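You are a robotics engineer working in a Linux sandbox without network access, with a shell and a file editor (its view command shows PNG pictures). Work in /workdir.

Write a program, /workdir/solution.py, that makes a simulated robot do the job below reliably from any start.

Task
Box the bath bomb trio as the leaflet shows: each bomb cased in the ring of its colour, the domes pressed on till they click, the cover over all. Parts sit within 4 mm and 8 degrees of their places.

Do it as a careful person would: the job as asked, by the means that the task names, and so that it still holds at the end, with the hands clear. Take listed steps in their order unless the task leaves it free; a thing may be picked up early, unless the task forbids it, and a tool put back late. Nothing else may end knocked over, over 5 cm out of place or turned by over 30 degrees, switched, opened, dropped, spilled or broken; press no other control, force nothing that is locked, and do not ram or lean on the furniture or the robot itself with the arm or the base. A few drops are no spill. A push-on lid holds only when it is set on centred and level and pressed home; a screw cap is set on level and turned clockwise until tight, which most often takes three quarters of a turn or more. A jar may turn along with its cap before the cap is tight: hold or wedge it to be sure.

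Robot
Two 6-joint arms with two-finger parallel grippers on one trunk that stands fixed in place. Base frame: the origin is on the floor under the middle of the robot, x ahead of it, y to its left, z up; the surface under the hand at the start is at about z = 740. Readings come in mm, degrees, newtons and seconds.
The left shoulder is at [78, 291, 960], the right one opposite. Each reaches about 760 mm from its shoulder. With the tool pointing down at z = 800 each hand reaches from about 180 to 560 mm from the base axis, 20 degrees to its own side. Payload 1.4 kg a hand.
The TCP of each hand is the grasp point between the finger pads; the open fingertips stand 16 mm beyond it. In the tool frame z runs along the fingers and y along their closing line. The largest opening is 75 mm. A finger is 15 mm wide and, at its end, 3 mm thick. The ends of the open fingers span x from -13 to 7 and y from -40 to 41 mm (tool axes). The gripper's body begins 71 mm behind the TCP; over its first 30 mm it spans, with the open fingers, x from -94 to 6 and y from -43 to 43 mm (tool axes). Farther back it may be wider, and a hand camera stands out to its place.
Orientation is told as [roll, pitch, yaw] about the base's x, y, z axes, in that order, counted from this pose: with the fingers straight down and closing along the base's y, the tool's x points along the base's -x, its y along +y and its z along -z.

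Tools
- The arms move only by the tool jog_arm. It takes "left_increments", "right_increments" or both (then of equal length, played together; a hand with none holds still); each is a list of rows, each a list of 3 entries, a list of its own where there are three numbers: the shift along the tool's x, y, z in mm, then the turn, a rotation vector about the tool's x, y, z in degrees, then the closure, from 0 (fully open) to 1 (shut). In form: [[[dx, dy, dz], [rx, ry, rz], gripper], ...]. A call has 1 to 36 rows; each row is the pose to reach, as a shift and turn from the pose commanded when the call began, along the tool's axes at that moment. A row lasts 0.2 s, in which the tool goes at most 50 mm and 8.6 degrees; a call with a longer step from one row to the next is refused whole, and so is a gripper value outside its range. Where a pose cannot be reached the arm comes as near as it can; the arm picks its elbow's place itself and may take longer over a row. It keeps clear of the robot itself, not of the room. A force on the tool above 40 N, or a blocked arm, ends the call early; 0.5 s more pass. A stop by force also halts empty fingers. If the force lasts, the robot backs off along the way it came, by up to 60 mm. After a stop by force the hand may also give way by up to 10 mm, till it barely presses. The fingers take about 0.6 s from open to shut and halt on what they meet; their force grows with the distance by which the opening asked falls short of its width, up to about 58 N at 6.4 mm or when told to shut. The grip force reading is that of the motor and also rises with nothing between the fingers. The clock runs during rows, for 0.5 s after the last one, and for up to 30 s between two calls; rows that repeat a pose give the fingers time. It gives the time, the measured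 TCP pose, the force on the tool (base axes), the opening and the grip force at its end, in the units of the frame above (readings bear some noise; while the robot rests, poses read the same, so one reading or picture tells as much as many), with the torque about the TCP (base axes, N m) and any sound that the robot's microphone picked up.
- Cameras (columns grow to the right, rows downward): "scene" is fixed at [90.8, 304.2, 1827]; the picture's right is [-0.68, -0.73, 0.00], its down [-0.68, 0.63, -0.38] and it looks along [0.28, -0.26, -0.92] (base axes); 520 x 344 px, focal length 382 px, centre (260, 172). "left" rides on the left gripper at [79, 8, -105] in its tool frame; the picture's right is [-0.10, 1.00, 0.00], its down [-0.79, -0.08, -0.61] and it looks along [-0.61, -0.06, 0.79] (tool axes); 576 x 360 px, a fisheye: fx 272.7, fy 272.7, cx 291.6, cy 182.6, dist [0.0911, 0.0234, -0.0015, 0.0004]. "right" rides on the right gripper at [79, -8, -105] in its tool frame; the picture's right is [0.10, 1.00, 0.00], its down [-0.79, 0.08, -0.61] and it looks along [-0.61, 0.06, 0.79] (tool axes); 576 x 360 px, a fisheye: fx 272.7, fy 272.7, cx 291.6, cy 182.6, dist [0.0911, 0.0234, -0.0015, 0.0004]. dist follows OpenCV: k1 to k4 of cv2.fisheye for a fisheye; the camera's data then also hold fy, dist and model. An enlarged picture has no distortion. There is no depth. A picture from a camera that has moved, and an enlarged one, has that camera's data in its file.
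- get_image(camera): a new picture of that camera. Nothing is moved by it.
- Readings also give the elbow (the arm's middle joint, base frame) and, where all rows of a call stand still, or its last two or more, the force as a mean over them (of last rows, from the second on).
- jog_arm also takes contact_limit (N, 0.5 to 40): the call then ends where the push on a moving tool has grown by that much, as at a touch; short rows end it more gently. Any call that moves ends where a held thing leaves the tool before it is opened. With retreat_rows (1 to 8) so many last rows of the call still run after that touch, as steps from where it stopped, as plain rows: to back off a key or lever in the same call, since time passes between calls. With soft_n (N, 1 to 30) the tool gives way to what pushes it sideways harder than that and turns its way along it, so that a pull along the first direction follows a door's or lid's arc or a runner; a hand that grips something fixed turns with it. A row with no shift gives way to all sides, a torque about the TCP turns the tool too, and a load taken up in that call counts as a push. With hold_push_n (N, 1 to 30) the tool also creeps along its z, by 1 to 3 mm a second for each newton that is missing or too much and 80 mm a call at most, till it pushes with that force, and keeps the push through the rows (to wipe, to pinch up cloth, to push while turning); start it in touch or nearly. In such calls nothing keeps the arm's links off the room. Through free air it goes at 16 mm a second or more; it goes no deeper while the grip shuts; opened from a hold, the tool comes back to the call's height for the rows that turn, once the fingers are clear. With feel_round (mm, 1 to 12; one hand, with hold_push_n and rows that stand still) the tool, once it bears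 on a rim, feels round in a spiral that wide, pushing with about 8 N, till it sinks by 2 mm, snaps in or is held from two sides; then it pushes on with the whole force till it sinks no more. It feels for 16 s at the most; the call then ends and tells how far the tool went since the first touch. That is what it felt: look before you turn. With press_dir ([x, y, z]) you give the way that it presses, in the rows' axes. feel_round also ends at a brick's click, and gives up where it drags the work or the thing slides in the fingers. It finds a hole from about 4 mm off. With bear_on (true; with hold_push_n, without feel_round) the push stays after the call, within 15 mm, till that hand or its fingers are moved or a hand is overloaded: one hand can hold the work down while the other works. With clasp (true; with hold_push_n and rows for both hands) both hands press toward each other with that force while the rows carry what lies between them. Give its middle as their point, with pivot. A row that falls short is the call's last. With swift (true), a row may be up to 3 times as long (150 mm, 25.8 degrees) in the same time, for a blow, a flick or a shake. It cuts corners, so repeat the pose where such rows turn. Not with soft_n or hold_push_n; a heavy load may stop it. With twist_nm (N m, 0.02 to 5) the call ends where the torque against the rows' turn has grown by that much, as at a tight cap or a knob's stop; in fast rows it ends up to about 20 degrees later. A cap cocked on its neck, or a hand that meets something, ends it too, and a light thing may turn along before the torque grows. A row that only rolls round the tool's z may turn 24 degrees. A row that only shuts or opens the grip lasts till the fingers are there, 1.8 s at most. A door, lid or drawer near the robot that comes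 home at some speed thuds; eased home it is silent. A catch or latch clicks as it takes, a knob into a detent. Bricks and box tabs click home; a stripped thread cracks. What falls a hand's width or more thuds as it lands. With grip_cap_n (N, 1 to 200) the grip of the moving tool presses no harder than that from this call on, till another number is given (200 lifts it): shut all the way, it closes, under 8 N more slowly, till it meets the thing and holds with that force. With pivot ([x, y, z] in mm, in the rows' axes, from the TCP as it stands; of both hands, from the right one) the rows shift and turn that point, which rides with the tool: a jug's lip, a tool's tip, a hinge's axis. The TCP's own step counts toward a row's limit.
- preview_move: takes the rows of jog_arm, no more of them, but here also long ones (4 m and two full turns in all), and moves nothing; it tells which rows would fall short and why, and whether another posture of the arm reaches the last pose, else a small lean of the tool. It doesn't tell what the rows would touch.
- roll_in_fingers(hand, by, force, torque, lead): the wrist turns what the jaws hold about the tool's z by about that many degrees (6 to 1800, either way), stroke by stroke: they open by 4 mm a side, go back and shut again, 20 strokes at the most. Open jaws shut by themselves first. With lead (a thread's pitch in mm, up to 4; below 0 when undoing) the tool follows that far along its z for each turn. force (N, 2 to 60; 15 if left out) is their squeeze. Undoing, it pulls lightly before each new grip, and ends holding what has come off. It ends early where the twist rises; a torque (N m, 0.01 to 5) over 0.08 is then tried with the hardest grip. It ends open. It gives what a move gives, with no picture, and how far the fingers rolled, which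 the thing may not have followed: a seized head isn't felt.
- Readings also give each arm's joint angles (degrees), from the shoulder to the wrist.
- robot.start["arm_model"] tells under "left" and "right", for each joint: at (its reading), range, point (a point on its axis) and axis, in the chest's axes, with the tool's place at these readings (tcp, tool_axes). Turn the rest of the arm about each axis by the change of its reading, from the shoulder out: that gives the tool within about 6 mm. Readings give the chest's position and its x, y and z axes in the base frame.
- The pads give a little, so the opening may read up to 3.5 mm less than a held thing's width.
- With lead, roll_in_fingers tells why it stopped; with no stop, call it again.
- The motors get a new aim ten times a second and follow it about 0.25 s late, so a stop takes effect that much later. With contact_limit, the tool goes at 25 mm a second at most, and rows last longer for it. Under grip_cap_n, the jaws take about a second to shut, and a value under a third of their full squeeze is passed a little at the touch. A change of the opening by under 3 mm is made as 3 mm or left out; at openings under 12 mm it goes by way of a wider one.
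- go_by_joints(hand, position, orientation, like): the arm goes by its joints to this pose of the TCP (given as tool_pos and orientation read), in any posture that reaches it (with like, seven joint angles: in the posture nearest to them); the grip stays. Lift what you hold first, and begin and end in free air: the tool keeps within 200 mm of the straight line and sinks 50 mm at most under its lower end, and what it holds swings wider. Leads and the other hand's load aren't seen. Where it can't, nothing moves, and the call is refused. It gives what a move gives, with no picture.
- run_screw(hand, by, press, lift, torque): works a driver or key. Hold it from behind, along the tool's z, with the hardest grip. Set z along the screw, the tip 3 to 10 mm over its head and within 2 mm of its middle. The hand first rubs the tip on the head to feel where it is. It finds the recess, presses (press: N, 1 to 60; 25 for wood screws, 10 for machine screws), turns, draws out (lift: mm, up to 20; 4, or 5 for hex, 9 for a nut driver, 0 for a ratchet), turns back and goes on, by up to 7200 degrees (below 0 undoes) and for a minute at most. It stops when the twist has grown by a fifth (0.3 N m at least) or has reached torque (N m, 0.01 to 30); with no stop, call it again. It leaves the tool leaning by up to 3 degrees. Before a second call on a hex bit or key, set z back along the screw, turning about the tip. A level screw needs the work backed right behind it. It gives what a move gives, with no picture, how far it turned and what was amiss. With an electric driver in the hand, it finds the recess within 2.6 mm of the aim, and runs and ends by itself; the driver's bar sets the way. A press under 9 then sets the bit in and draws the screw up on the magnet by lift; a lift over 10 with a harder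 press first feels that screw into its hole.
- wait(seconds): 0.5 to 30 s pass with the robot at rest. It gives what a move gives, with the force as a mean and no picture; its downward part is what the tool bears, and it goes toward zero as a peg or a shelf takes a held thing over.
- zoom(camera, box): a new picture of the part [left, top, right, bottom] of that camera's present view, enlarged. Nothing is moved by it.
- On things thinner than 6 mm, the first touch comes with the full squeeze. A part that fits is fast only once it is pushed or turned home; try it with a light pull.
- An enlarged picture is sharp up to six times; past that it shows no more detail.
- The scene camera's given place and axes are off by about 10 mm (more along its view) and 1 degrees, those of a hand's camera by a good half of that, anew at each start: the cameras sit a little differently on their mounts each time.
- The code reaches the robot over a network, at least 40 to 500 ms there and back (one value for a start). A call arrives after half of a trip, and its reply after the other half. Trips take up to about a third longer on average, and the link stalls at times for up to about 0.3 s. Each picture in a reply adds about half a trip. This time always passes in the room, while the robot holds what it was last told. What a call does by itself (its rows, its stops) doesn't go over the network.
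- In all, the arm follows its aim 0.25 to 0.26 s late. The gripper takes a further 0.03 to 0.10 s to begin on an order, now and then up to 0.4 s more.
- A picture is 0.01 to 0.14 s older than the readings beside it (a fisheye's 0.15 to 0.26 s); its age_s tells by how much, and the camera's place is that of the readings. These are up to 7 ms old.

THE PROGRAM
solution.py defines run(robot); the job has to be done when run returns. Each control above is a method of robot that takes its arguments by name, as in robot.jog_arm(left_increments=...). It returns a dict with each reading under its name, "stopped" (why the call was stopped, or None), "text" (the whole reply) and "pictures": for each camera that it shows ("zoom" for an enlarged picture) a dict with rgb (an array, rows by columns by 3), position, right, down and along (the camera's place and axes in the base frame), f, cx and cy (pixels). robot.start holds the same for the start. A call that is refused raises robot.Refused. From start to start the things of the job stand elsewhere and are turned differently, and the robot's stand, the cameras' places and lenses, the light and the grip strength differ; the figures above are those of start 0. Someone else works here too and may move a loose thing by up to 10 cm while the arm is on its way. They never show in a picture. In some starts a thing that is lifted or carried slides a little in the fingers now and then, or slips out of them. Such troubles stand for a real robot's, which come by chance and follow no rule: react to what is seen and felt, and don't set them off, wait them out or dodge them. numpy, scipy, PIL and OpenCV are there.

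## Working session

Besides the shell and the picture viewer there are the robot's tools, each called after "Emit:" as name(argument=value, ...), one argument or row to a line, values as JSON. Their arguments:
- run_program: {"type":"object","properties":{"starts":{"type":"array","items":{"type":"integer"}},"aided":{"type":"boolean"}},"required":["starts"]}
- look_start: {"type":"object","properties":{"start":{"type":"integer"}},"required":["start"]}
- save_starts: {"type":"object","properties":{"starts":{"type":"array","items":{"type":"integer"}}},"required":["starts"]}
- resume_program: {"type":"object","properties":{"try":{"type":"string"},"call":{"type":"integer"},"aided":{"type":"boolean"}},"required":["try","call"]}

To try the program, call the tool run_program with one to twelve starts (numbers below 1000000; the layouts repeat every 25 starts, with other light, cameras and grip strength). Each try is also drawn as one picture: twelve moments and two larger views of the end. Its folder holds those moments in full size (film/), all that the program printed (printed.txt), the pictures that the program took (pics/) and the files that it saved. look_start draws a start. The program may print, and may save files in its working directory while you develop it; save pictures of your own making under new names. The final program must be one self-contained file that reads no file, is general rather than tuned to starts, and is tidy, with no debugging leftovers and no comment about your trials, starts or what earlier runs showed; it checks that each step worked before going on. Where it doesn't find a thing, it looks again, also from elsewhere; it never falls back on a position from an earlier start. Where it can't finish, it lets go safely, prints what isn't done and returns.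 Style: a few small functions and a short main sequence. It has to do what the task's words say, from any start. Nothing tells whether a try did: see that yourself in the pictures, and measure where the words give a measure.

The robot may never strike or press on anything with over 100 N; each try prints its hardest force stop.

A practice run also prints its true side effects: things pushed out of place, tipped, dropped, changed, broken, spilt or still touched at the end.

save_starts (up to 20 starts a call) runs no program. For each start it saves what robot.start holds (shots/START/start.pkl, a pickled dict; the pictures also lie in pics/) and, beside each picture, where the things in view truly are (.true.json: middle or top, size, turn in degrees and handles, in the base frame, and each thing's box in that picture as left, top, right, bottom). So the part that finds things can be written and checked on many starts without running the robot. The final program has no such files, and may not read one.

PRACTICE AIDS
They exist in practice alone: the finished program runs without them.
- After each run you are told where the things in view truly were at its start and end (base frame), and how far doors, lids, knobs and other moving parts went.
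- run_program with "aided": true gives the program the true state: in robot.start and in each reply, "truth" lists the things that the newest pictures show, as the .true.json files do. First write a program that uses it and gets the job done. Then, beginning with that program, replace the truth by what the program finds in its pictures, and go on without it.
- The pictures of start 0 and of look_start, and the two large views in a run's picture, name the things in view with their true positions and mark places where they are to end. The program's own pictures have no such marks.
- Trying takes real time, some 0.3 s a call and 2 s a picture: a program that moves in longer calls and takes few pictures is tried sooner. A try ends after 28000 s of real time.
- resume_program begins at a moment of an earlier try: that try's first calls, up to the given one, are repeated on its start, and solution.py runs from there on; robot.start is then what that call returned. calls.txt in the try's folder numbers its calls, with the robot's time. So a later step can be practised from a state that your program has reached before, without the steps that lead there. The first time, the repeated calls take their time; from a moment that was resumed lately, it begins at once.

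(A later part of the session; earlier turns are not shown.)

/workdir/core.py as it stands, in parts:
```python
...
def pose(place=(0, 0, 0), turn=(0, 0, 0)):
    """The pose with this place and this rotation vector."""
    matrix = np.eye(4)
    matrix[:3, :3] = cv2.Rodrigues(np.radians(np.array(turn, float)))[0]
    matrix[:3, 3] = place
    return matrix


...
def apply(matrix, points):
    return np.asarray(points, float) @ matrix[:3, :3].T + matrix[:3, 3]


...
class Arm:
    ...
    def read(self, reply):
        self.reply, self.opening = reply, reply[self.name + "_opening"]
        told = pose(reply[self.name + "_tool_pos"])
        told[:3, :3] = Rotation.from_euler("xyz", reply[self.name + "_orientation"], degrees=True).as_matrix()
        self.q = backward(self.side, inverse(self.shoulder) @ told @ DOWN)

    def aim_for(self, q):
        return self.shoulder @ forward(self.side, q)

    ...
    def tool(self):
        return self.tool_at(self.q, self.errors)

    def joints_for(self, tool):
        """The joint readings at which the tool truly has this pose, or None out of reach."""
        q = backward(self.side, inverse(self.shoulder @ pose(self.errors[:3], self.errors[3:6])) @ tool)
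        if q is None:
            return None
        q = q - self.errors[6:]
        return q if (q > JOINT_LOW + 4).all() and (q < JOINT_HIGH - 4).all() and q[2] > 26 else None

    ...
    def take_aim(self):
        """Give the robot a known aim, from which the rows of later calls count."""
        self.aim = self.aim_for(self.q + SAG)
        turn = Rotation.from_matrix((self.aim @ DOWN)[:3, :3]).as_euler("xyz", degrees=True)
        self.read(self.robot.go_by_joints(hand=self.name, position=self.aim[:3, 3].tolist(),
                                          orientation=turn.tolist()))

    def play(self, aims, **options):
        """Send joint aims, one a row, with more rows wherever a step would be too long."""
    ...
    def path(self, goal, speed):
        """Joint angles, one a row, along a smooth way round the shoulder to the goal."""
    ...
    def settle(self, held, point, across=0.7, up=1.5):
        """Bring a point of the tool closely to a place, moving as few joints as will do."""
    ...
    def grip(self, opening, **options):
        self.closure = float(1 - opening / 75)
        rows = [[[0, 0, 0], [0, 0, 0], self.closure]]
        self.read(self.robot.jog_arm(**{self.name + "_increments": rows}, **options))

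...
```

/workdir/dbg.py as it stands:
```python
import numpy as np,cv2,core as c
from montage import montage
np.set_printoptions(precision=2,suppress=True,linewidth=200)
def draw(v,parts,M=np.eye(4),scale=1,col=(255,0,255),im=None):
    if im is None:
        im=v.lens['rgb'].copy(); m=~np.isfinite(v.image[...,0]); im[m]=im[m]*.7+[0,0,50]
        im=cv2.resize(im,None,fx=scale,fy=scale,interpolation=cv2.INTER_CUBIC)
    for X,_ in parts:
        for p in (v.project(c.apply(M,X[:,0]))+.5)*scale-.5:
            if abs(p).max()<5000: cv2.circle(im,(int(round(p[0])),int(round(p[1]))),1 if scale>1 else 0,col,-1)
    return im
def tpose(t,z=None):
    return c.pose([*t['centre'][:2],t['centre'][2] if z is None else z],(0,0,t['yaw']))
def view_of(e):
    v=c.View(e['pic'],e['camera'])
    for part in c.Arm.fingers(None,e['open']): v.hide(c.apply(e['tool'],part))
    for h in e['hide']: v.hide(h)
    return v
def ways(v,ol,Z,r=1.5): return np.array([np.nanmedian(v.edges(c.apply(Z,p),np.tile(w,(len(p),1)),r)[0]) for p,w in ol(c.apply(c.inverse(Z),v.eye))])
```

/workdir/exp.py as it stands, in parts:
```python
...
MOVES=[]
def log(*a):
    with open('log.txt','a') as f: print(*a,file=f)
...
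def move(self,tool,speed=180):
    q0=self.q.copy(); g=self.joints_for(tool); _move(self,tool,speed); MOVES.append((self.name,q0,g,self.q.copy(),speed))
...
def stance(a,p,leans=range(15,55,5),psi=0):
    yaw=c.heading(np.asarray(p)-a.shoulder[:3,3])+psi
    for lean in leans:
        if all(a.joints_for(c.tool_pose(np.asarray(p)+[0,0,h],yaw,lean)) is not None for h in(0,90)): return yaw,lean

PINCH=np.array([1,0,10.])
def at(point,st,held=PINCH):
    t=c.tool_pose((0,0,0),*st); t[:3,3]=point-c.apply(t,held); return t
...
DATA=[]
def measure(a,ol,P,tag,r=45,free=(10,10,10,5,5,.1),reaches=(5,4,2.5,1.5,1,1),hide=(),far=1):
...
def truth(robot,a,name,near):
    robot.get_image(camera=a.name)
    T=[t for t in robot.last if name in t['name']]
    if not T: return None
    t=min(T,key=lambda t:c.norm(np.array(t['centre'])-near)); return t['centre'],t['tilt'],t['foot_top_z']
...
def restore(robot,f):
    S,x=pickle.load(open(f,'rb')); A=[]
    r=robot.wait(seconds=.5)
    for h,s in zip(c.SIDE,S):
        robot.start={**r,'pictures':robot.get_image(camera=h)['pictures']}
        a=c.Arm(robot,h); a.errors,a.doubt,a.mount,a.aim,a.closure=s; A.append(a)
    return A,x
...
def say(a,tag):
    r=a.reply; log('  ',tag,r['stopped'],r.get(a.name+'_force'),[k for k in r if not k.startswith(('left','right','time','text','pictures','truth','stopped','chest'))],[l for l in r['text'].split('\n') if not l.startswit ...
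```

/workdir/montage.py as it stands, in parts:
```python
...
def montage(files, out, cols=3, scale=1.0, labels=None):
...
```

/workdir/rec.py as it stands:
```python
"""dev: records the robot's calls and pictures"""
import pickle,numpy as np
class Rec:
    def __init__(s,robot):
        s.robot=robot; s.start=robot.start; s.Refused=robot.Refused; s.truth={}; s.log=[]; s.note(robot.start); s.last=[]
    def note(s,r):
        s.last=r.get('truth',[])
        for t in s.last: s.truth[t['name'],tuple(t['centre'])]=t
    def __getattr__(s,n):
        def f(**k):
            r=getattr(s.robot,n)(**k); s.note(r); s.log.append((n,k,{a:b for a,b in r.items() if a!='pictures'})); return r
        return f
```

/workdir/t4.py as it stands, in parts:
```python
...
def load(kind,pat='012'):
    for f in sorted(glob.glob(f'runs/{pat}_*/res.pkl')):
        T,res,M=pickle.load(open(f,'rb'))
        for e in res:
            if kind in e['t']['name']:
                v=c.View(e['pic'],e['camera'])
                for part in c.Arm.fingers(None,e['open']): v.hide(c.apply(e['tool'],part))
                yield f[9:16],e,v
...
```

```bash
cd /workdir && cat runs/016_start0/log.txt; python3 - <<'E'
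import pickle
T,L,D,M=pickle.load(open('runs/016_start0/res.pkl','rb'))
for i,(n,k,r) in enumerate(L):
    t=r.get('text','')
    ex=[l for l in t.split('\n') if not l.startswith(('left_','right_','time','chest'))]
    if n not in('get_image','zoom'): print(i,n,{a:b for a,b in k.items() if 'incr' not in a},r.get('stopped'),r.get('right_force'),ex, [kk for kk in r if not kk.startswith(('left','right','chest'))])
E
cat runs/016_start0/printed.txt | tail -40
```

```text
dome [327.0, -163.0, 762.0] 0 (np.float64(27.162749996692813), 15)
  1 dome 0.76 1.00 [ 327.24 -163.69  748.93] tilt [-0.2   0.37] moved [ 0.24 -0.69  2.93]
  2 dome 0.85 1.00 [ 326.99 -163.97  748.63] tilt [-0.25  0.35] moved [-0.25 -0.28 -0.29]
  3 dome 0.77 1.00 [ 327.19 -164.1   748.45] tilt [-0.16  0.27] moved [ 0.19 -0.13 -0.18]
  in tool [ 0.34 -0.28 10.06]
  grip 54.5 10.7
  4 domeheld 0.83 0.92 [ 330.34 -162.28  818.58] tilt [-2.14 -0.12] moved [ 4.1   2.96 -4.33]
([326.0, -164.0, 837.0], 1, [821.0, 853.0])
  5 domeheld 0.79 0.92 [424.08   1.   833.11] tilt [0.18 0.23] moved [-0.05 -0.01  0.11]
  6 tray 1.00 0.14 [-0.36 -1.28  0.55 -0.07  0.46  0.01]
  7 domeheld 0.77 0.92 [422.77   0.46 807.05] tilt [1.78 1.94] moved [ 0.01 -0.08 -0.56]
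  8 tray 1.00 0.14 [ 0.28 -0.32  0.18  0.01  0.11  0.06]
  at [-0.33 -0.55 19.66] ([421.0, -1.0, 802.0], 2, [785.0, 819.0]) ([423.0, 1.0, 766.0], 0, [752.0, 780.0])
   3 None [1.3, 2.8, 0.2] [] ["right joints allow a turn about the tool's z of: [110.0, -120.0]"]
  at [ 0.24  0.26 14.15] ([422.0, 0.0, 797.0], 2, [780.0, 814.0]) ([423.0, 1.0, 766.0], 0, [752.0, 780.0])
   -1 None [-0.5, -0.8, 0.4] [] ["right joints allow a turn about the tool's z of: [110.0, -120.0]"]
  at [ 2.85  2.19 12.49] ([424.0, 2.0, 795.0], 1, [779.0, 812.0]) ([424.0, 2.0, 767.0], 5, [750.0, 784.0])
   -5 None [-1.8, -1.1, 0.3] [] ["right joints allow a turn about the tool's z of: [110.0, -120.0]"]
  at [2.4  2.65 8.45] ([424.0, 2.0, 791.0], 1, [775.0, 808.0]) ([424.0, 2.0, 766.0], 1, [751.0, 781.0])
   5 None [0.9, 1.0, 8.3] [] ["right joints allow a turn about the tool's z of: [110.0, -120.0]"]
  at [4.22 3.64 7.31] ([426.0, 3.0, 791.0], 1, [775.0, 807.0]) ([425.0, 3.0, 766.0], 1, [752.0, 780.0])
  9 pressed 0.67 0.91 [424.14   1.61 776.21] tilt [1.01 0.46] moved [-3.95 -3.95  4.68]
   10 None [-1.4, -0.2, 12.1] [] ["right joints allow a turn about the tool's z of: [110.0, -120.0]"]
  at [5.2  3.87 6.55] ([426.0, 4.0, 791.0], 0, [775.0, 807.0]) ([426.0, 3.0, 766.0], 0, [752.0, 780.0])
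  10 pressed 0.65 0.92 [425.09   1.8  775.47] tilt [0.71 0.27] moved [-3.98 -3.99  4.71]
   20 None [-4.4, -3.1, 20.3] [] ["right joints allow a turn about the tool's z of: [110.0, -120.0]"]
  at [6.34 4.81 4.7 ] ([427.0, 5.0, 791.0], 1, [774.0, 807.0]) ([427.0, 4.0, 766.0], 0, [752.0, 780.0])
  11 pressed 0.65 0.89 [426.19   2.6  773.97] tilt [-0.14  0.74] moved [-4.02 -4.13  5.06]
  12 seated 0.65 1.00 [426.63   1.59 777.  ] tilt [-0.02  0.05] moved [ 2.76 -0.33  1.79]
  13 tray 1.00 0.17 [-1.77  0.96 -0.31  0.13  0.35 -0.4 ]
  rel [-69.33   0.5   12.91] ([427.0, 3.0, 791.0], 0, [775.0, 807.0]) ([427.0, 3.0, 766.0], 0, [752.0, 780.0])
0 wait {'seconds': 0.5} None [-0.5, -0.8, 0.1] [] ['stopped', 'text', 'time', 'truth']
3 jog_arm {} None [0.8, 0.6, 0.2] ["right joints allow a turn about the tool's z of: [120.0, -130.0]"] ['stopped', 'text', 'time', 'truth']
4 jog_arm {} None [-1.4, -1.9, -0.6] ["right joints allow a turn about the tool's z of: [120.0, -130.0]"] ['stopped', 'text', 'time', 'truth']
6 jog_arm {} None [0.1, -0.5, 0.0] ["right joints allow a turn about the tool's z of: [120.0, -130.0]"] ['stopped', 'text', 'time', 'truth']
8 jog_arm {} None [0.1, -0.5, -0.2] ["right joints allow a turn about the tool's z of: [120.0, -130.0]"] ['stopped', 'text', 'time', 'truth']
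10 jog_arm {'grip_cap_n': 15} None [-0.3, -0.4, 0.0] ["right joints allow a turn about the tool's z of: [120.0, -130.0]"] ['stopped', 'text', 'time', 'truth']
11 jog_arm {} None [-0.2, -0.5, -0.2] ["right joints allow a turn about the tool's z of: [120.0, -130.0]"] ['stopped', 'text', 'time', 'truth']
14 jog_arm {} None [-5.2, -4.1, -1.7] ["right joints allow a turn about the tool's z of: [110.0, -120.0]"] ['stopped', 'text', 'time', 'truth']
15 jog_arm {} None [0.4, 1.6, -0.8] ["right joints allow a turn about the tool's z of: [110.0, -120.0]"] ['stopped', 'text', 'time', 'truth']
18 jog_arm {} None [-3.5, -2.8, -2.6] ["right joints allow a turn about the tool's z of: [110.0, -120.0]"] ['stopped', 'text', 'time', 'truth']
21 jog_arm {} None [0.2, 0.6, -0.6] ["right joints allow a turn about the tool's z of: [110.0, -120.0]"] ['stopped', 'text', 'time', 'truth']
22 jog_arm {} None [0.7, -0.3, -0.9] ["right joints allow a turn about the tool's z of: [110.0, -120.0]"] ['stopped', 'text', 'time', 'truth']
25 jog_arm {} None [1.3, 2.8, 0.2] ["right joints allow a turn about the tool's z of: [110.0, -120.0]"] ['stopped', 'text', 'time', 'truth']
28 jog_arm {} None [-0.5, -0.8, 0.4] ["right joints allow a turn about the tool's z of: [110.0, -120.0]"] ['stopped', 'text', 'time', 'truth']
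31 jog_arm {} None [-1.8, -1.1, 0.3] ["right joints allow a turn about the tool's z of: [110.0, -120.0]"] ['stopped', 'text', 'time', 'truth']
34 jog_arm {'hold_push_n': 5, 'press_dir': [0.2811704903084922, -0.014309151338237083, 0.9595511469263434]} None [0.9, 1.0, 8.3] ["right joints allow a turn about the tool's z of: [110.0, -120.0]"] ['stopped', 'text', 'time', 'truth']
38 jog_arm {'hold_push_n': 10, 'press_dir': [0.28796161924499647, -0.015472191227487131, 0.9575169539702261]} None [-1.4, -0.2, 12.1] ["right joints allow a turn about the tool's z of: [110.0, -120.0]"] ['stopped', 'text', 'time', 'truth']
42 jog_arm {'hold_push_n': 20, 'press_dir': [0.2913332521995158, -0.015217409961718179, 0.9565005836887452]} None [-4.4, -3.1, 20.3] ["right joints allow a turn about the tool's z of: [110.0, -120.0]"] ['stopped', 'text', 'time', 'truth']
46 jog_arm {} None [-0.9, 0.1, 16.5] ["right joints allow a turn about the tool's z of: [110.0, -120.0]"] ['stopped', 'text', 'time', 'truth']
47 jog_arm {} None [-1.9, -0.5, -3.9] ["right joints allow a turn about the tool's z of: [110.0, -120.0]"] ['stopped', 'text', 'time', 'truth']
48 go_by_joints {'hand': 'right', 'position': [420.51212357678406, 0.17872181715245006, 786.5472229900554], 'orientation': [-0.07123106768550182, -16.599046772103723, 35.8918775179095]} None [-0.2, -0.9, -0.4] [] ['stopped', 'text', 'time', 'truth']
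49 jog_arm {} None [-0.7, 0.4, -0.3] ["right joints allow a turn about the tool's z of: [110.0, -120.0]"] ['stopped', 'text', 'time', 'truth']
54 jog_arm {} None [1.0, 0.6, 0.7] ["right joints allow a turn about the tool's z of: [110.0, -120.0]"] ['stopped', 'text', 'time', 'truth']
55 jog_arm {} None [0.2, -0.4, -0.1] ["right joints allow a turn about the tool's z of: [160.0, -90.0]"] ['stopped', 'text', 'time', 'truth']
```

View /workdir/start0/pics/000_scene.png

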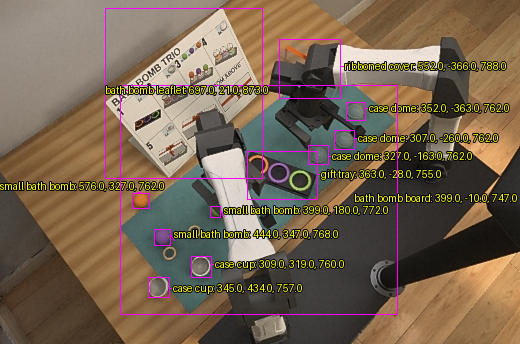

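```bash
cd /workdir && tail -22 runs/016_start0/calls.txt; ls runs/016_start0 runs/016_start0/film; python3 - <<'E'
import pickle
T,L,D,M=pickle.load(open('runs/016_start0/res.pkl','rb'))
print(L[42][2]['text']); print(L[42][2]['truth'])
E
cat shots/0/pics/*scene*.true.json | head -80
```

```text
276 477.4 s jog_arm
277 477.6 s get_image
278 478.0 s get_image
279 478.4 s zoom
280 482.3 s jog_arm
281 482.6 s get_image
282 483.0 s get_image
283 483.4 s zoom
284 487.5 s jog_arm
285 487.8 s get_image
286 488.2 s get_image
287 488.6 s zoom
288 490.7 s jog_arm
289 492.7 s jog_arm
290 493.7 s go_by_joints
291 494.7 s jog_arm
292 495.0 s zoom
293 496.7 s zoom
294 497.2 s get_image
295 497.6 s get_image
296 500.1 s jog_arm
297 506.4 s jog_arm
runs/016_start0:
calls.txt
d01_dome.png
d02_dome.png
d03_dome.png
d04_domeheld.png
d05_domeheld.png
d06_tray.png
d07_domeheld.png
d08_tray.png
d09_pressed.png
d10_pressed.png
d11_pressed.png
d12_seated.png
d13_tray.png
film
film.png
log.txt
pics
printed.txt
res.pkl
solution.py
state.pkl

runs/016_start0/film:
00_0s.png
01_27s.png
02_51s.png
03_82s.png
04_107s.png
05_134s.png
06_170s.png
07_213s.png
08_266s.png
09_331s.png
10_411s.png
11_506s.png
time: 487.5
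left_tool_pos: [249.6, 452.1, 1003.6]
left_orientation: [2.9, -0.2, -1.7]
left_force: [-0.5, -0.5, -0.5]
left_mean force: [-0.8, -0.53, -0.69]
left_ft_torque: [0.01, -0.02, 0.01]
left_opening: 75.0
left_grasp_force: 0.0
left_joint angles: [-31.5, -0.2, 0.0, 99.5, 79.0, 92.3, -33.2]
left_elbow: [76.0, 310.1, 1223.9]
right_tool_pos: [421.4, 1.9, 794.3]
right_orientation: [0.3, -17.4, 35.7]
right_force: [-4.4, -3.1, 20.3]
right_mean force: [-2.83, -1.89, 17.78]
right_ft_torque: [-0.1, 0.17, 0.0]
right_opening: 56.8
right_grasp_force: 19.1
right_joint angles: [39.9, 46.5, 0.0, 81.8, 34.4, 90.9, 3.9]
right_elbow: [221.8, -164.0, 1142.1]
right joints allow a turn about the tool's z of: [110.0, -120.0]
chest position: [-0.4, -0.1, 960.0]
chest axes: [[1.0, 0.0, 0.0004], [0.0, 1.0, 0.0001], [-0.0004, -0.0001, 1.0]]
[{'name': 'gift tray', 'centre': [365.0, -27.0, 755.0], 'size': [218.0, 82.0, 18.0], 'yaw': -154.0, 'tilt': 0, 'foot_top_z': [746.0, 764.0]}, {'name': 'case cup', 'centre': [427.0, 4.0, 766.0], 'size': [53.0, 53.0, 28.0], 'yaw': 174.0, 'tilt': 0, 'foot_top_z': [752.0, 780.0]}, {'name': 'small bath bomb', 'centre': [428.0, 4.0, 778.0], 'size': [45.0, 45.0, 45.0], 'yaw': 91.0, 'tilt': 16, 'foot_top_z': [748.0, 809.0]}, {'name': 'case cup', 'centre': [364.0, -26.0, 766.0], 'size': [53.0, 53.0, 28.0], 'yaw': 115.0, 'tilt': 0, 'foot_top_z': [752.0, 780.0]}, {'name': 'small bath bomb', 'centre': [364.0, -27.0, 778.0], 'size': [45.0, 45.0, 45.0], 'yaw': 35.0, 'tilt': 0, 'foot_top_z': [756.0, 801.0]}, {'name': 'case cup', 'centre': [302.0, -56.0, 766.0], 'size': [53.0, 53.0, 28.0], 'yaw': 25.0, 'tilt': 0, 'foot_top_z': [752.0, 780.0]}, {'name': 'small bath bomb', 'centre': [303.0, -56.0, 778.0], 'size': [45.0, 45.0, 45.0], 'yaw': -82.0, 'tilt': 1, 'foot_top_z': [756.0, 801.0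]}, {'name': 'ribboned cover', 'centre': [552.0, -366.0, 788.0], 'size': [216.0, 80.0, 84.0], 'yaw': -170.0, 'tilt': 0, 'foot_top_z': [746.0, 830.0]}, {'name': 'case dome', 'centre': [427.0, 4.0, 791.0], 'size': [59.0, 58.0, 32.0], 'yaw': 117.0, 'tilt': 0, 'foot_top_z': [774.0, 807.0]}, {'name': 'case dome', 'centre': [307.0, -260.0, 762.0], 'size': [59.0, 58.0, 32.0], 'yaw': 80.0, 'tilt': 0, 'foot_top_z': [746.0, 778.0]}, {'name': 'case dome', 'centre': [352.0, -363.0, 762.0], 'size': [59.0, 58.0, 32.0], 'yaw': 115.0, 'tilt': 0, 'foot_top_z': [746.0, 778.0]}, {'name': 'bath bomb board', 'centre': [399.0, -10.0, 747.0], 'size': [860.0, 320.0, 14.0], 'yaw': -90.0, 'tilt': 0, 'foot_top_z': [740.0, 754.0]}, {'name': 'bath bomb leaflet', 'centre': [697.0, 21.0, 873.0], 'size': [420.0, 193.0, 265.0], 'yaw': -85.0, 'tilt': 0, 'foot_top_z': [740.0, 1005.0]}]
{"time_s": 0.0, "things": [{"name": "gift tray", "centre": [363.0, -28.0, 755.0], "size": [218.0, 82.0, 18.0], "yaw": -154.0, "tilt": 0, "foot_top_z": [746.0, 764.0], "box": [247, 151, 317, 199]}, {"name": "case cup", "centre": [295.0, 159.0, 760.0], "size": [53.0, 53.0, 28.0], "yaw": 153.0, "tilt": 0, "foot_top_z": [746.0, 774.0]}, {"name": "small bath bomb", "centre": [576.0, 327.0, 762.0], "size": [45.0, 45.0, 45.0], "yaw": 104.0, "tilt": 0, "foot_top_z": [740.0, 785.0], "box": [132, 193, 149, 208]}, {"name": "case cup", "centre": [345.0, 434.0, 757.0], "size": [53.0, 53.0, 28.0], "yaw": 153.0, "tilt": 14, "foot_top_z": [735.0, 779.0], "box": [148, 277, 169, 297]}, {"name": "small bath bomb", "centre": [444.0, 347.0, 768.0], "size": [45.0, 45.0, 45.0], "yaw": 59.0, "tilt": 0, "foot_top_z": [746.0, 791.0], "box": [154, 229, 170, 245]}, {"name": "case cup", "centre": [309.0, 319.0, 760.0], "size": [53.0, 53.0, 28.0], "yaw":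 38.0, "tilt": 0, "foot_top_z": [746.0, 774.0], "box": [191, 256, 211, 277]}, {"name": "small bath bomb", "centre": [399.0, 180.0, 772.0], "size": [45.0, 45.0, 45.0], "yaw": -90.0, "tilt": 0, "foot_top_z": [750.0, 795.0], "box": [210, 206, 220, 217]}, {"name": "ribboned cover", "centre": [552.0, -366.0, 788.0], "size": [216.0, 80.0, 84.0], "yaw": -170.0, "tilt": 0, "foot_top_z": [746.0, 830.0], "box": [279, 39, 340, 98]}, {"name": "case dome", "centre": [327.0, -163.0, 762.0], "size": [59.0, 58.0, 32.0], "yaw": 105.0, "tilt": 0, "foot_top_z": [746.0, 778.0], "box": [308, 145, 328, 164]}, {"name": "case dome", "centre": [307.0, -260.0, 762.0], "size": [59.0, 58.0, 32.0], "yaw": 80.0, "tilt": 0, "foot_top_z": [746.0, 778.0], "box": [334, 130, 354, 149]}, {"name": "case dome", "centre": [352.0, -363.0, 762.0], "size": [59.0, 58.0, 32.0], "yaw": 115.0, "tilt": 0, "foot_top_z": [746.0, 778.0], "box": [346, 102, 365, 120]}, {"name": "bath bomb board", "centre": [399.0, -10.0, 747.0], "size": [860.0, 320.0, 14.0], "yaw": -90.0, "tilt": 0, "foot_top_z": [740.0, 754.0], "box": [120, 85, 397, 314]}, {"name": "bath bomb leaflet", "centre": [697.0, 21.0, 873.0], "size": [420.0, 193.0, 265.0], "yaw": -85.0, "tilt": 0, "foot_top_z": [740.0, 1005.0], "box": [105, 8, 262, 178]}]}
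```

```bash
cd /workdir && python3 - <<'E'
import pickle
T,L,D,M=pickle.load(open('runs/016_start0/res.pkl','rb'))
for i,(n,k,r) in enumerate(L):
    if n not in('get_image','zoom'): print(i,n,r['right_opening'],r['right_grasp_force'],r['right_tool_pos'],r['right_orientation'])
E
cat > solution.py <<'E'
import sys; sys.path.insert(0,'/workdir')
from exp import *
def run(robot):
    robot=Rec(robot); A,(tray,T)=restore(robot,'/workdir/runs/016_start0/state.pkl'); a=A[1]
    try:
        ring=np.array([427,3,764.]); st=stance(a,ring,[10])
        a.move(at(ring+[0,0,110],st)); 
        Z=measure(a,c.dome_outline,c.pose(ring+[0,0,11]),'seated',far=.3)
        # light pull
        a.move(at(Z[:3,3]+[0,0,40],st)); a.move(at(Z[:3,3]+[0,0,7],st),60); a.settle(PINCH,Z[:3,3]+[0,0,7],1.2,1.2)
        a.grip(0,grip_cap_n=15); log('grip',a.opening,a.reply['right_grasp_force'])
        t0=a.tool.copy(); a.move(c.pose((0,0,10))@t0,30); say(a,'pull'); log(truth(robot,a,'dome',ring),truth(robot,a,'cup',ring))
        a.move(t0,30); say(a,'down'); log(truth(robot,a,'dome',ring),truth(robot,a,'cup',ring))
        a.grip(75); a.move(c.pose((0,0,60))@t0,60); log(truth(robot,a,'dome',ring),truth(robot,a,'cup',ring))
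        a.grip(20); log(a.opening)
        top=Z[:3,3]+[0,0,31]
        a.move(at(top+[0,0,8],st,(0,0,16)),40); a.settle(np.array([0,0,16.]),top+[0,0,6])
        for f in (10,20,30):
            a.read(robot.jog_arm(right_increments=[[[0,0,0],[0,0,0],a.closure]]*10,hold_push_n=f,press_dir=(a.tool[:3,:3].T@[0,0,-1]).tolist())); say(a,f); log('  at',c.apply(a.tool,[0,0,16])-ring,truth(robot,a,'dome',ring),truth(robot,a,'cup',ring))
        a.aim=a.aim_for(a.q); a.play([a.joints_for(c.pose((0,0,h))@a.tool) for h in(10,20,30,40,50,60)]); a.take_aim(); a.grip(75)
        log(truth(robot,a,'dome',ring),truth(robot,a,'cup',ring))
    finally: pickle.dump((T,robot.log,DATA,MOVES),open('res.pkl','wb'))
E
```

```text
0 wait 75.0 0.1 [240.2, -452.0, 998.8] [-1.3, 1.9, -3.0]
3 jog_arm 75.0 0.0 [322.2, -163.3, 890.6] [0.0, -14.9, 23.6]
4 jog_arm 75.0 0.1 [321.0, -163.9, 824.1] [-0.5, -14.9, 23.4]
6 jog_arm 75.0 0.1 [320.2, -165.0, 788.3] [-1.2, -14.6, 23.7]
8 jog_arm 75.0 0.0 [320.9, -164.5, 766.6] [-1.1, -14.8, 23.7]
10 jog_arm 54.5 11.3 [321.3, -165.0, 766.6] [-1.1, -14.8, 23.5]
11 jog_arm 54.5 10.7 [320.5, -167.0, 841.3] [-1.2, -14.5, 23.7]
14 jog_arm 54.5 10.8 [416.6, -6.5, 874.1] [-0.5, -12.4, 36.1]
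15 jog_arm 54.5 10.6 [417.4, -4.9, 857.9] [-0.5, -12.5, 36.1]
18 jog_arm 54.5 10.1 [415.6, -4.0, 833.0] [-0.4, -13.0, 35.8]
21 jog_arm 56.8 19.0 [415.6, -3.7, 809.3] [0.1, -15.5, 35.8]
22 jog_arm 56.8 18.9 [415.4, -3.3, 809.5] [0.2, -15.5, 35.7]
25 jog_arm 56.8 19.3 [415.9, -2.4, 804.0] [0.1, -15.6, 35.9]
28 jog_arm 56.8 19.2 [418.3, -0.7, 802.2] [0.4, -16.4, 35.8]
31 jog_arm 56.8 19.5 [417.8, -0.1, 798.2] [0.2, -16.4, 35.9]
34 jog_arm 56.8 19.8 [419.5, 0.8, 797.0] [0.3, -16.8, 35.8]
38 jog_arm 56.8 18.8 [420.4, 1.0, 796.2] [0.3, -17.0, 35.8]
42 jog_arm 56.8 19.1 [421.4, 1.9, 794.3] [0.3, -17.4, 35.7]
46 jog_arm 69.6 0.0 [425.9, 5.9, 780.9] [0.2, -18.6, 35.8]
47 jog_arm 69.9 0.0 [419.1, -1.0, 784.1] [-0.1, -16.2, 35.9]
48 go_by_joints 69.9 0.1 [415.6, -4.0, 783.4] [-0.1, -15.2, 35.9]
49 jog_arm 74.8 0.0 [415.7, -3.9, 783.4] [-0.1, -15.2, 35.9]
54 jog_arm 74.8 0.0 [416.8, -3.5, 836.9] [-0.2, -15.7, 36.2]
55 jog_arm 74.8 0.0 [242.2, -451.5, 998.8] [-1.9, 1.9, -3.1]
```

Emit:
resume_program(
  try="016_start0",
  call=297,
  aided=true,
)

```text
start 0: the program ran to its end; ended at 564 s after 37 calls; force stops 0; side effects: none; picture: runs/017_start0/film.png
truly, at the start (base frame, mm): gift tray middle [363.0, -28.0, 755.0], turned -154.0 degrees; case cup middle [295.0, 159.0, 760.0], turned 153.0 degrees; small bath bomb middle [576.0, 327.0, 762.0], turned 104.0 degrees; case cup middle [345.0, 434.0, 757.0], turned 153.0 degrees; small bath bomb middle [444.0, 347.0, 768.0], turned 59.0 degrees; case cup middle [309.0, 319.0, 760.0], turned 38.0 degrees; small bath bomb middle [399.0, 180.0, 772.0], turned -90.0 degrees; ribboned cover middle [552.0, -366.0, 788.0], turned -170.0 degrees; case dome middle [327.0, -163.0, 762.0], turned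 105.0 degrees; case dome middle [307.0, -260.0, 762.0], turned 80.0 degrees; case dome middle [352.0, -363.0, 762.0], turned 115.0 degrees; bath bomb board middle [399.0, -10.0, 747.0], turned -90.0 degrees; bath bomb leaflet middle [697.0, 21.0, 873.0], turned -85.0 degrees
truly, at the end (base frame, mm): gift tray middle [366.0, -26.0, 755.0], turned -155.0 degrees; case cup middle [428.0, 4.0, 766.0], turned 174.0 degrees; small bath bomb middle [429.0, 5.0, 778.0], turned 87.0 degrees; case cup middle [365.0, -25.0, 766.0], turned 115.0 degrees; small bath bomb middle [364.0, -25.0, 778.0], turned 31.0 degrees; case cup middle [303.0, -55.0, 766.0], turned 25.0 degrees; small bath bomb middle [303.0, -55.0, 778.0], turned -84.0 degrees; ribboned cover middle [552.0, -366.0, 788.0], turned -170.0 degrees; case dome middle [428.0, 4.0, 790.0], turned 115.0 degrees; case dome middle [307.0, -260.0, 762.0], turned 80.0 degrees; case dome middle [352.0, -363.0, 762.0], turned 115.0 degrees; bath bomb board middle [399.0, -10.0, 747.0], turned -90.0 degrees; bath bomb leaflet middle [697.0, 21.0, 873.0], turned -85.0 degrees
```

```bash
cd /workdir && cat runs/017_start0/log.txt; cat runs/017_start0/printed.txt; python3 - <<'E'
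import pickle
T,L,D,M=pickle.load(open('runs/017_start0/res.pkl','rb'))
for i,(n,k,r) in enumerate(L):
    if n not in('get_image','zoom'): print(i,n,r['right_opening'],r['right_grasp_force'],r['right_tool_pos'],r['right_orientation'],r['right_force'])
E
```

```text
  1 seated 0.75 1.00 [425.69   2.98 778.07] tilt [-0.46 -0.2 ] moved [-1.31 -0.02  3.07]
grip 56.8 14.8
   pull None [0.5, 1.0, -1.0] [] ["right joints allow a turn about the tool's z of: [110.0, -120.0]"]
([425.0, 1.0, 799.0], 1, [783.0, 816.0]) ([426.0, 3.0, 766.0], 0, [752.0, 780.0])
   down None [-0.7, -0.3, 0.9] [] ["right joints allow a turn about the tool's z of: [110.0, -120.0]"]
([426.0, 3.0, 791.0], 0, [775.0, 807.0]) ([426.0, 3.0, 766.0], 0, [752.0, 780.0])
([426.0, 3.0, 791.0], 0, [775.0, 807.0]) ([426.0, 3.0, 766.0], 0, [752.0, 780.0])
21.0
   10 None [4.9, 4.5, 10.2] [] ["right joints allow a turn about the tool's z of: [110.0, -120.0]"]
  at [ 2.33  2.75 42.58] ([427.0, 3.0, 791.0], 0, [775.0, 807.0]) ([426.0, 3.0, 766.0], 0, [752.0, 780.0])
   20 None [1.8, 2.5, 19.8] ['heard'] ["right joints allow a turn about the tool's z of: [110.0, -120.0]", 'heard: snap']
  at [ 3.14  2.91 39.94] ([427.0, 3.0, 790.0], 0, [773.0, 806.0]) ([427.0, 3.0, 766.0], 0, [752.0, 780.0])
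   30 None [-2.0, -0.2, 29.2] [] ["right joints allow a turn about the tool's z of: [110.0, -120.0]"]
  at [ 3.75  3.96 38.46] ([428.0, 4.0, 790.0], 0, [773.0, 806.0]) ([428.0, 4.0, 766.0], 0, [752.0, 780.0])
([428.0, 4.0, 790.0], 0, [774.0, 806.0]) ([428.0, 4.0, 766.0], 0, [752.0, 780.0])
0 wait 74.8 0.0 [242.1, -451.7, 999.1] [-1.9, 1.7, -3.1] [-1.8, 0.5, 0.3]
3 jog_arm 74.8 0.0 [421.8, 1.8, 886.1] [-0.6, -9.6, 35.8] [2.1, 2.4, -0.4]
5 jog_arm 74.8 0.1 [422.6, 2.6, 828.4] [-1.0, -9.8, 36.2] [-1.4, -1.1, -2.2]
6 jog_arm 74.8 0.1 [423.1, 3.3, 798.0] [-1.1, -10.4, 36.1] [-0.4, -0.5, 0.4]
7 jog_arm 56.8 14.8 [423.1, 3.3, 798.1] [-1.1, -10.4, 36.1] [-3.5, -2.5, 0.1]
8 jog_arm 56.8 15.6 [421.4, 1.1, 806.3] [-1.1, -9.8, 36.1] [0.5, 1.0, -1.0]
11 jog_arm 56.8 14.6 [422.8, 2.9, 797.9] [-1.2, -10.2, 36.1] [-0.7, -0.3, 0.9]
14 jog_arm 74.9 0.1 [422.8, 3.0, 798.1] [-1.2, -10.2, 36.1] [-0.2, 0.6, -0.2]
15 jog_arm 74.9 0.1 [422.5, 1.0, 856.9] [-1.2, -10.0, 36.1] [-3.2, -2.5, -1.4]
18 jog_arm 21.0 0.1 [422.5, 1.4, 857.2] [-1.2, -10.1, 36.1] [-1.8, -1.6, -0.8]
19 jog_arm 21.0 0.1 [422.7, 2.2, 836.0] [-1.0, -10.4, 36.1] [2.9, 2.0, -0.3]
20 jog_arm 21.0 0.1 [421.2, 0.3, 834.0] [-1.1, -9.7, 36.1] [-1.3, -1.0, -0.3]
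21 jog_arm 21.0 0.0 [422.4, 1.9, 833.9] [-1.1, -10.1, 36.1] [0.0, -1.0, -0.5]
22 jog_arm 21.0 0.1 [421.5, 1.3, 834.0] [-1.1, -9.9, 36.1] [2.1, 1.7, 0.2]
23 jog_arm 21.0 0.1 [424.8, 4.0, 825.3] [-1.0, -11.3, 36.1] [4.9, 4.5, 10.2]
26 jog_arm 21.0 0.1 [425.5, 4.1, 822.6] [-0.9, -11.9, 36.0] [1.8, 2.5, 19.8]
29 jog_arm 21.0 0.0 [426.0, 5.1, 821.1] [-0.9, -12.4, 36.0] [-2.0, -0.2, 29.2]
32 jog_arm 21.0 0.1 [426.7, 4.8, 823.8] [-0.9, -12.5, 36.0] [-6.8, -5.6, 7.0]
33 go_by_joints 21.0 0.0 [426.5, 5.3, 825.6] [-0.9, -12.6, 36.0] [-2.6, -1.0, 0.8]
34 jog_arm 74.6 0.0 [426.4, 5.4, 825.9] [-0.9, -12.7, 36.0] [3.3, 3.1, 0.5]
```

```bash
cd /workdir && cat runs/012_start7/solution.py; cat montage.py; ls runs/012_start7 runs/012_start7/pics | head -60
```

```text
import sys; sys.path.insert(0,'/workdir')
from exp import *
def run(robot):
    robot=Rec(robot); A,tray,T=setup(robot); res=[]
    try:
      for a in A:
        for t in sorted(T,key=lambda t:t['centre'][1]):
            n=t['name'].split()[-1]; p=np.array(t['centre'])
            if n in('board','leaflet','tray') or (p[1]>0)!=(a.side>0): continue
            p[2]={'cup':768,'bomb':768,'dome':764,'cover':826}[n]
            st=stance(a,p)
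            if st is None: print('far',n,p); continue
            a.move(c.tool_pose([*p[:2],910],*st))
            for h in (80,45) if n!='cover' else (80,40):
                a.move(c.tool_pose(p+[0,0,h],*st))
                v=a.look(ball(t['centre'],140 if n=='cover' else 70 if h==80 else 45))
                res.append(dict(t=t,hand=a.name,h=h,st=st,pic=v.lens,camera=v.camera,tool=a.tool,open=a.opening))
            a.move(c.tool_pose([*p[:2],910],*st))
        a.move(c.tool_pose((250,450*a.side,1000),0,0))
    finally: pickle.dump((T,res,MOVES),open('res.pkl','wb'))
import sys
from PIL import Image, ImageDraw
def montage(files, out, cols=3, scale=1.0, labels=None):
    ims=[Image.open(f).convert('RGB') if isinstance(f,str) else Image.fromarray(f) for f in files]
    ims=[i.resize((int(i.width*scale),int(i.height*scale)),Image.LANCZOS) for i in ims]
    w=max(i.width for i in ims);h=max(i.height for i in ims)
    rows=(len(ims)+cols-1)//cols
    M=Image.new('RGB',(w*cols,h*rows))
    for k,i in enumerate(ims):
        if labels: ImageDraw.Draw(i).text((3,3),str(labels[k]),fill=(255,255,0))
        M.paste(i,((k%cols)*w,(k//cols)*h))
    M.save(out)
if __name__=='__main__':
    montage(sys.argv[3:],sys.argv[1],int(sys.argv[2]),labels=[f.split('/')[-1] for f in sys.argv[3:]])
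runs/012_start7:
calls.txt
film
film.png
pics
printed.txt
res.pkl
solution.py

runs/012_start7/pics:
000_left.json
000_left.png
000_right.json
000_right.png
000_scene.json
000_scene.png
007_left.json
007_left.png
009_left.json
009_left.png
012_left.json
012_left.png
014_left.json
014_left.png
017_left.json
017_left.png
018_zoom.json
018_zoom.png
020_left.json
020_left.png
021_zoom.json
021_zoom.png
024_left.json
024_left.png
025_zoom.json
025_zoom.png
027_left.json
027_left.png
028_zoom.json
028_zoom.png
032_right.json
032_right.png
034_right.json
034_right.png
037_right.json
037_right.png
039_right.json
039_right.png
042_right.json
042_right.png
043_zoom.json
043_zoom.png
045_right.json
045_right.png
046_zoom.json
046_zoom.png
049_right.json
049_right.png
050_zoom.json
050_zoom.png
```

```bash
cd /workdir && python3 - <<'E'
from dbg import *
import pickle
ims=[]
for s in (7,20):
    T,res,M=pickle.load(open(f'runs/012_start{s}/res.pkl','rb'))
    for e in res:
        if 'cover' in e['t']['name']:
            print(e['t'],e['st'],e['pic']['rgb'].shape,e['pic']['f']); ims.append(e['pic']['rgb'][::-1,::-1].copy())
montage(ims,'v/a.png',cols=2,scale=1.2)
E
```

```text
{'name': 'ribboned cover', 'centre': [589.0, -465.0, 788.0], 'size': [216.0, 80.0, 84.0], 'yaw': -48.0, 'tilt': 0, 'foot_top_z': [746.0, 830.0]} (np.float64(-17.323183978505085), 25) (576, 576, 3) 355.1
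{'name': 'ribboned cover', 'centre': [589.0, -465.0, 788.0], 'size': [216.0, 80.0, 84.0], 'yaw': -48.0, 'tilt': 0, 'foot_top_z': [746.0, 830.0]} (np.float64(-17.323183978505085), 25) (576, 576, 3) 335.6
{'name': 'ribboned cover', 'centre': [452.0, -498.0, 788.0], 'size': [216.0, 80.0, 84.0], 'yaw': 65.0, 'tilt': 0, 'foot_top_z': [746.0, 830.0]} (np.float64(-26.798433916929895), 15) (576, 576, 3) 415.4
{'name': 'ribboned cover', 'centre': [452.0, -498.0, 788.0], 'size': [216.0, 80.0, 84.0], 'yaw': 65.0, 'tilt': 0, 'foot_top_z': [746.0, 830.0]} (np.float64(-26.798433916929895), 15) (576, 576, 3) 350.0
```

View /workdir/v/a.png

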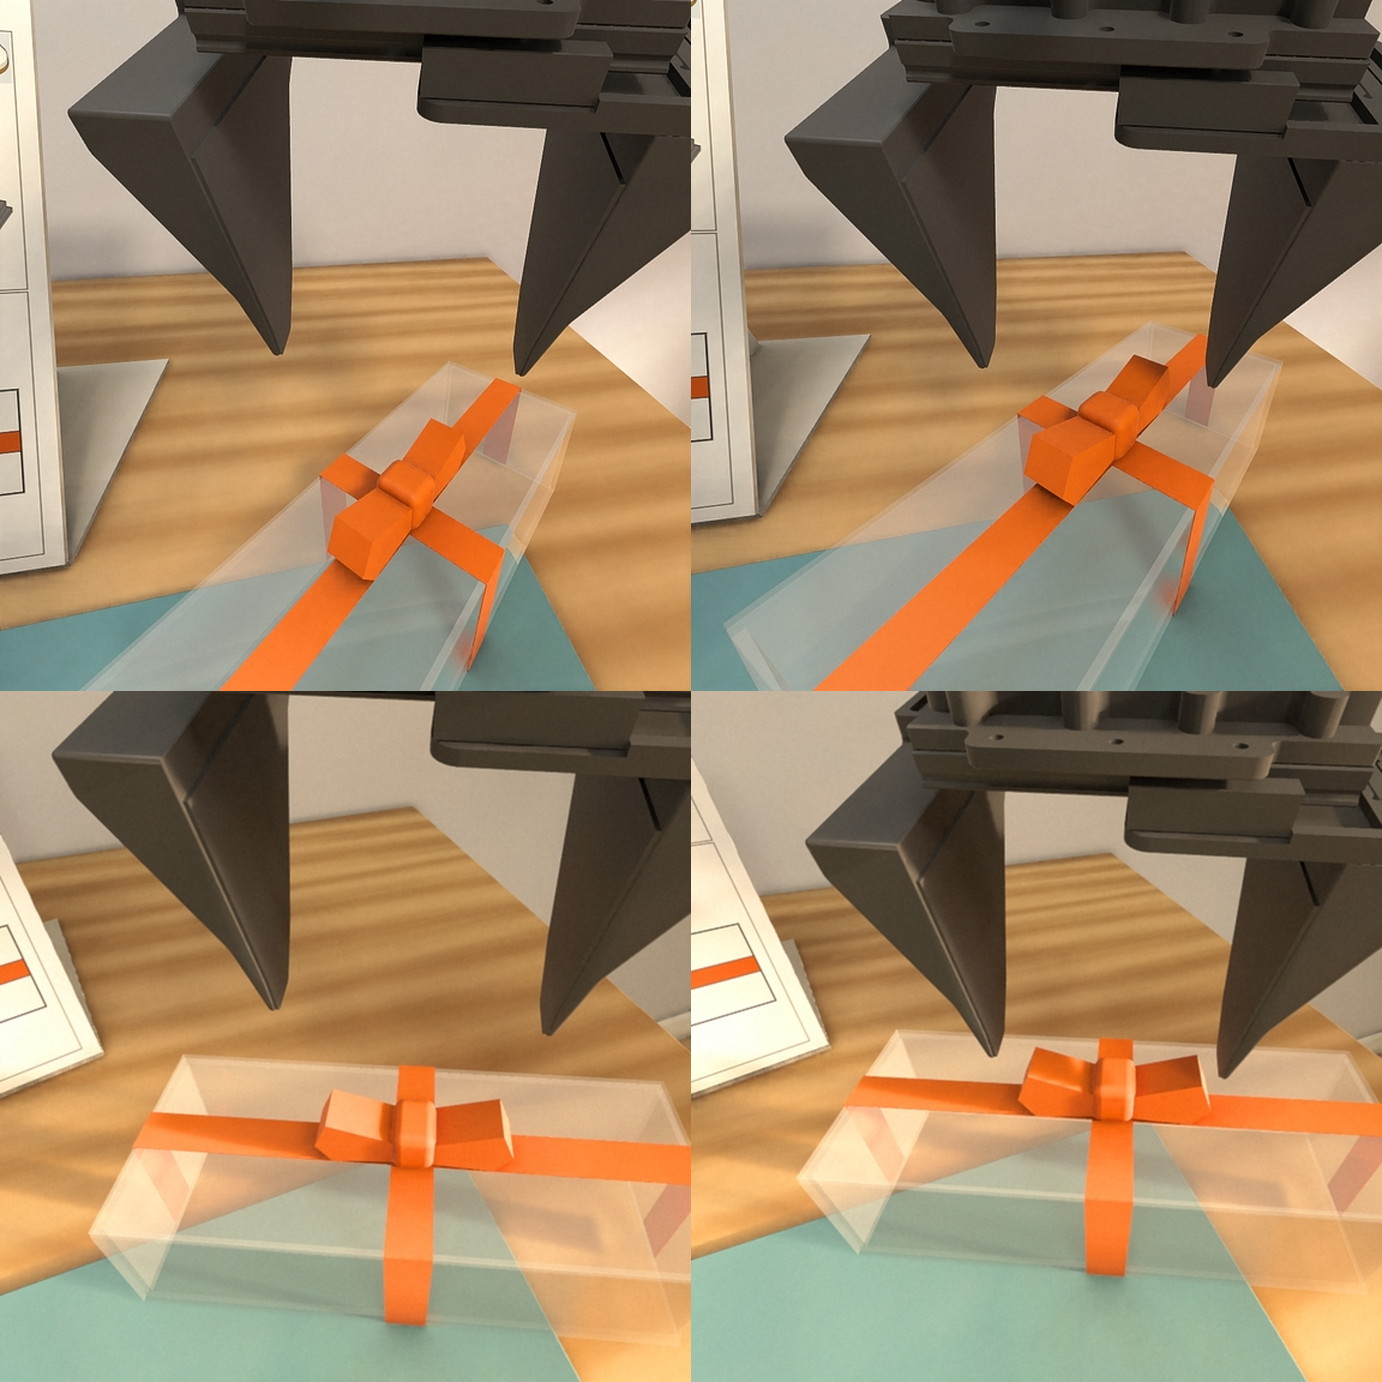

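```bash
cd /workdir && python3 - <<'E'
from dbg import *
import pickle,glob
from PIL import Image
fs=['runs/012_start20/pics/'+f for f in sorted(__import__('os').listdir('runs/012_start20/pics')) if 'zoom' in f and f.endswith('png')][:8]
ims=[np.array(Image.open(fs[i]).convert('RGB'))[::-1,::-1].copy() for i in (1,2,5,6)]
montage(ims,'v/a.png',cols=2,scale=1.2)
E
```

```text
(no output)
```

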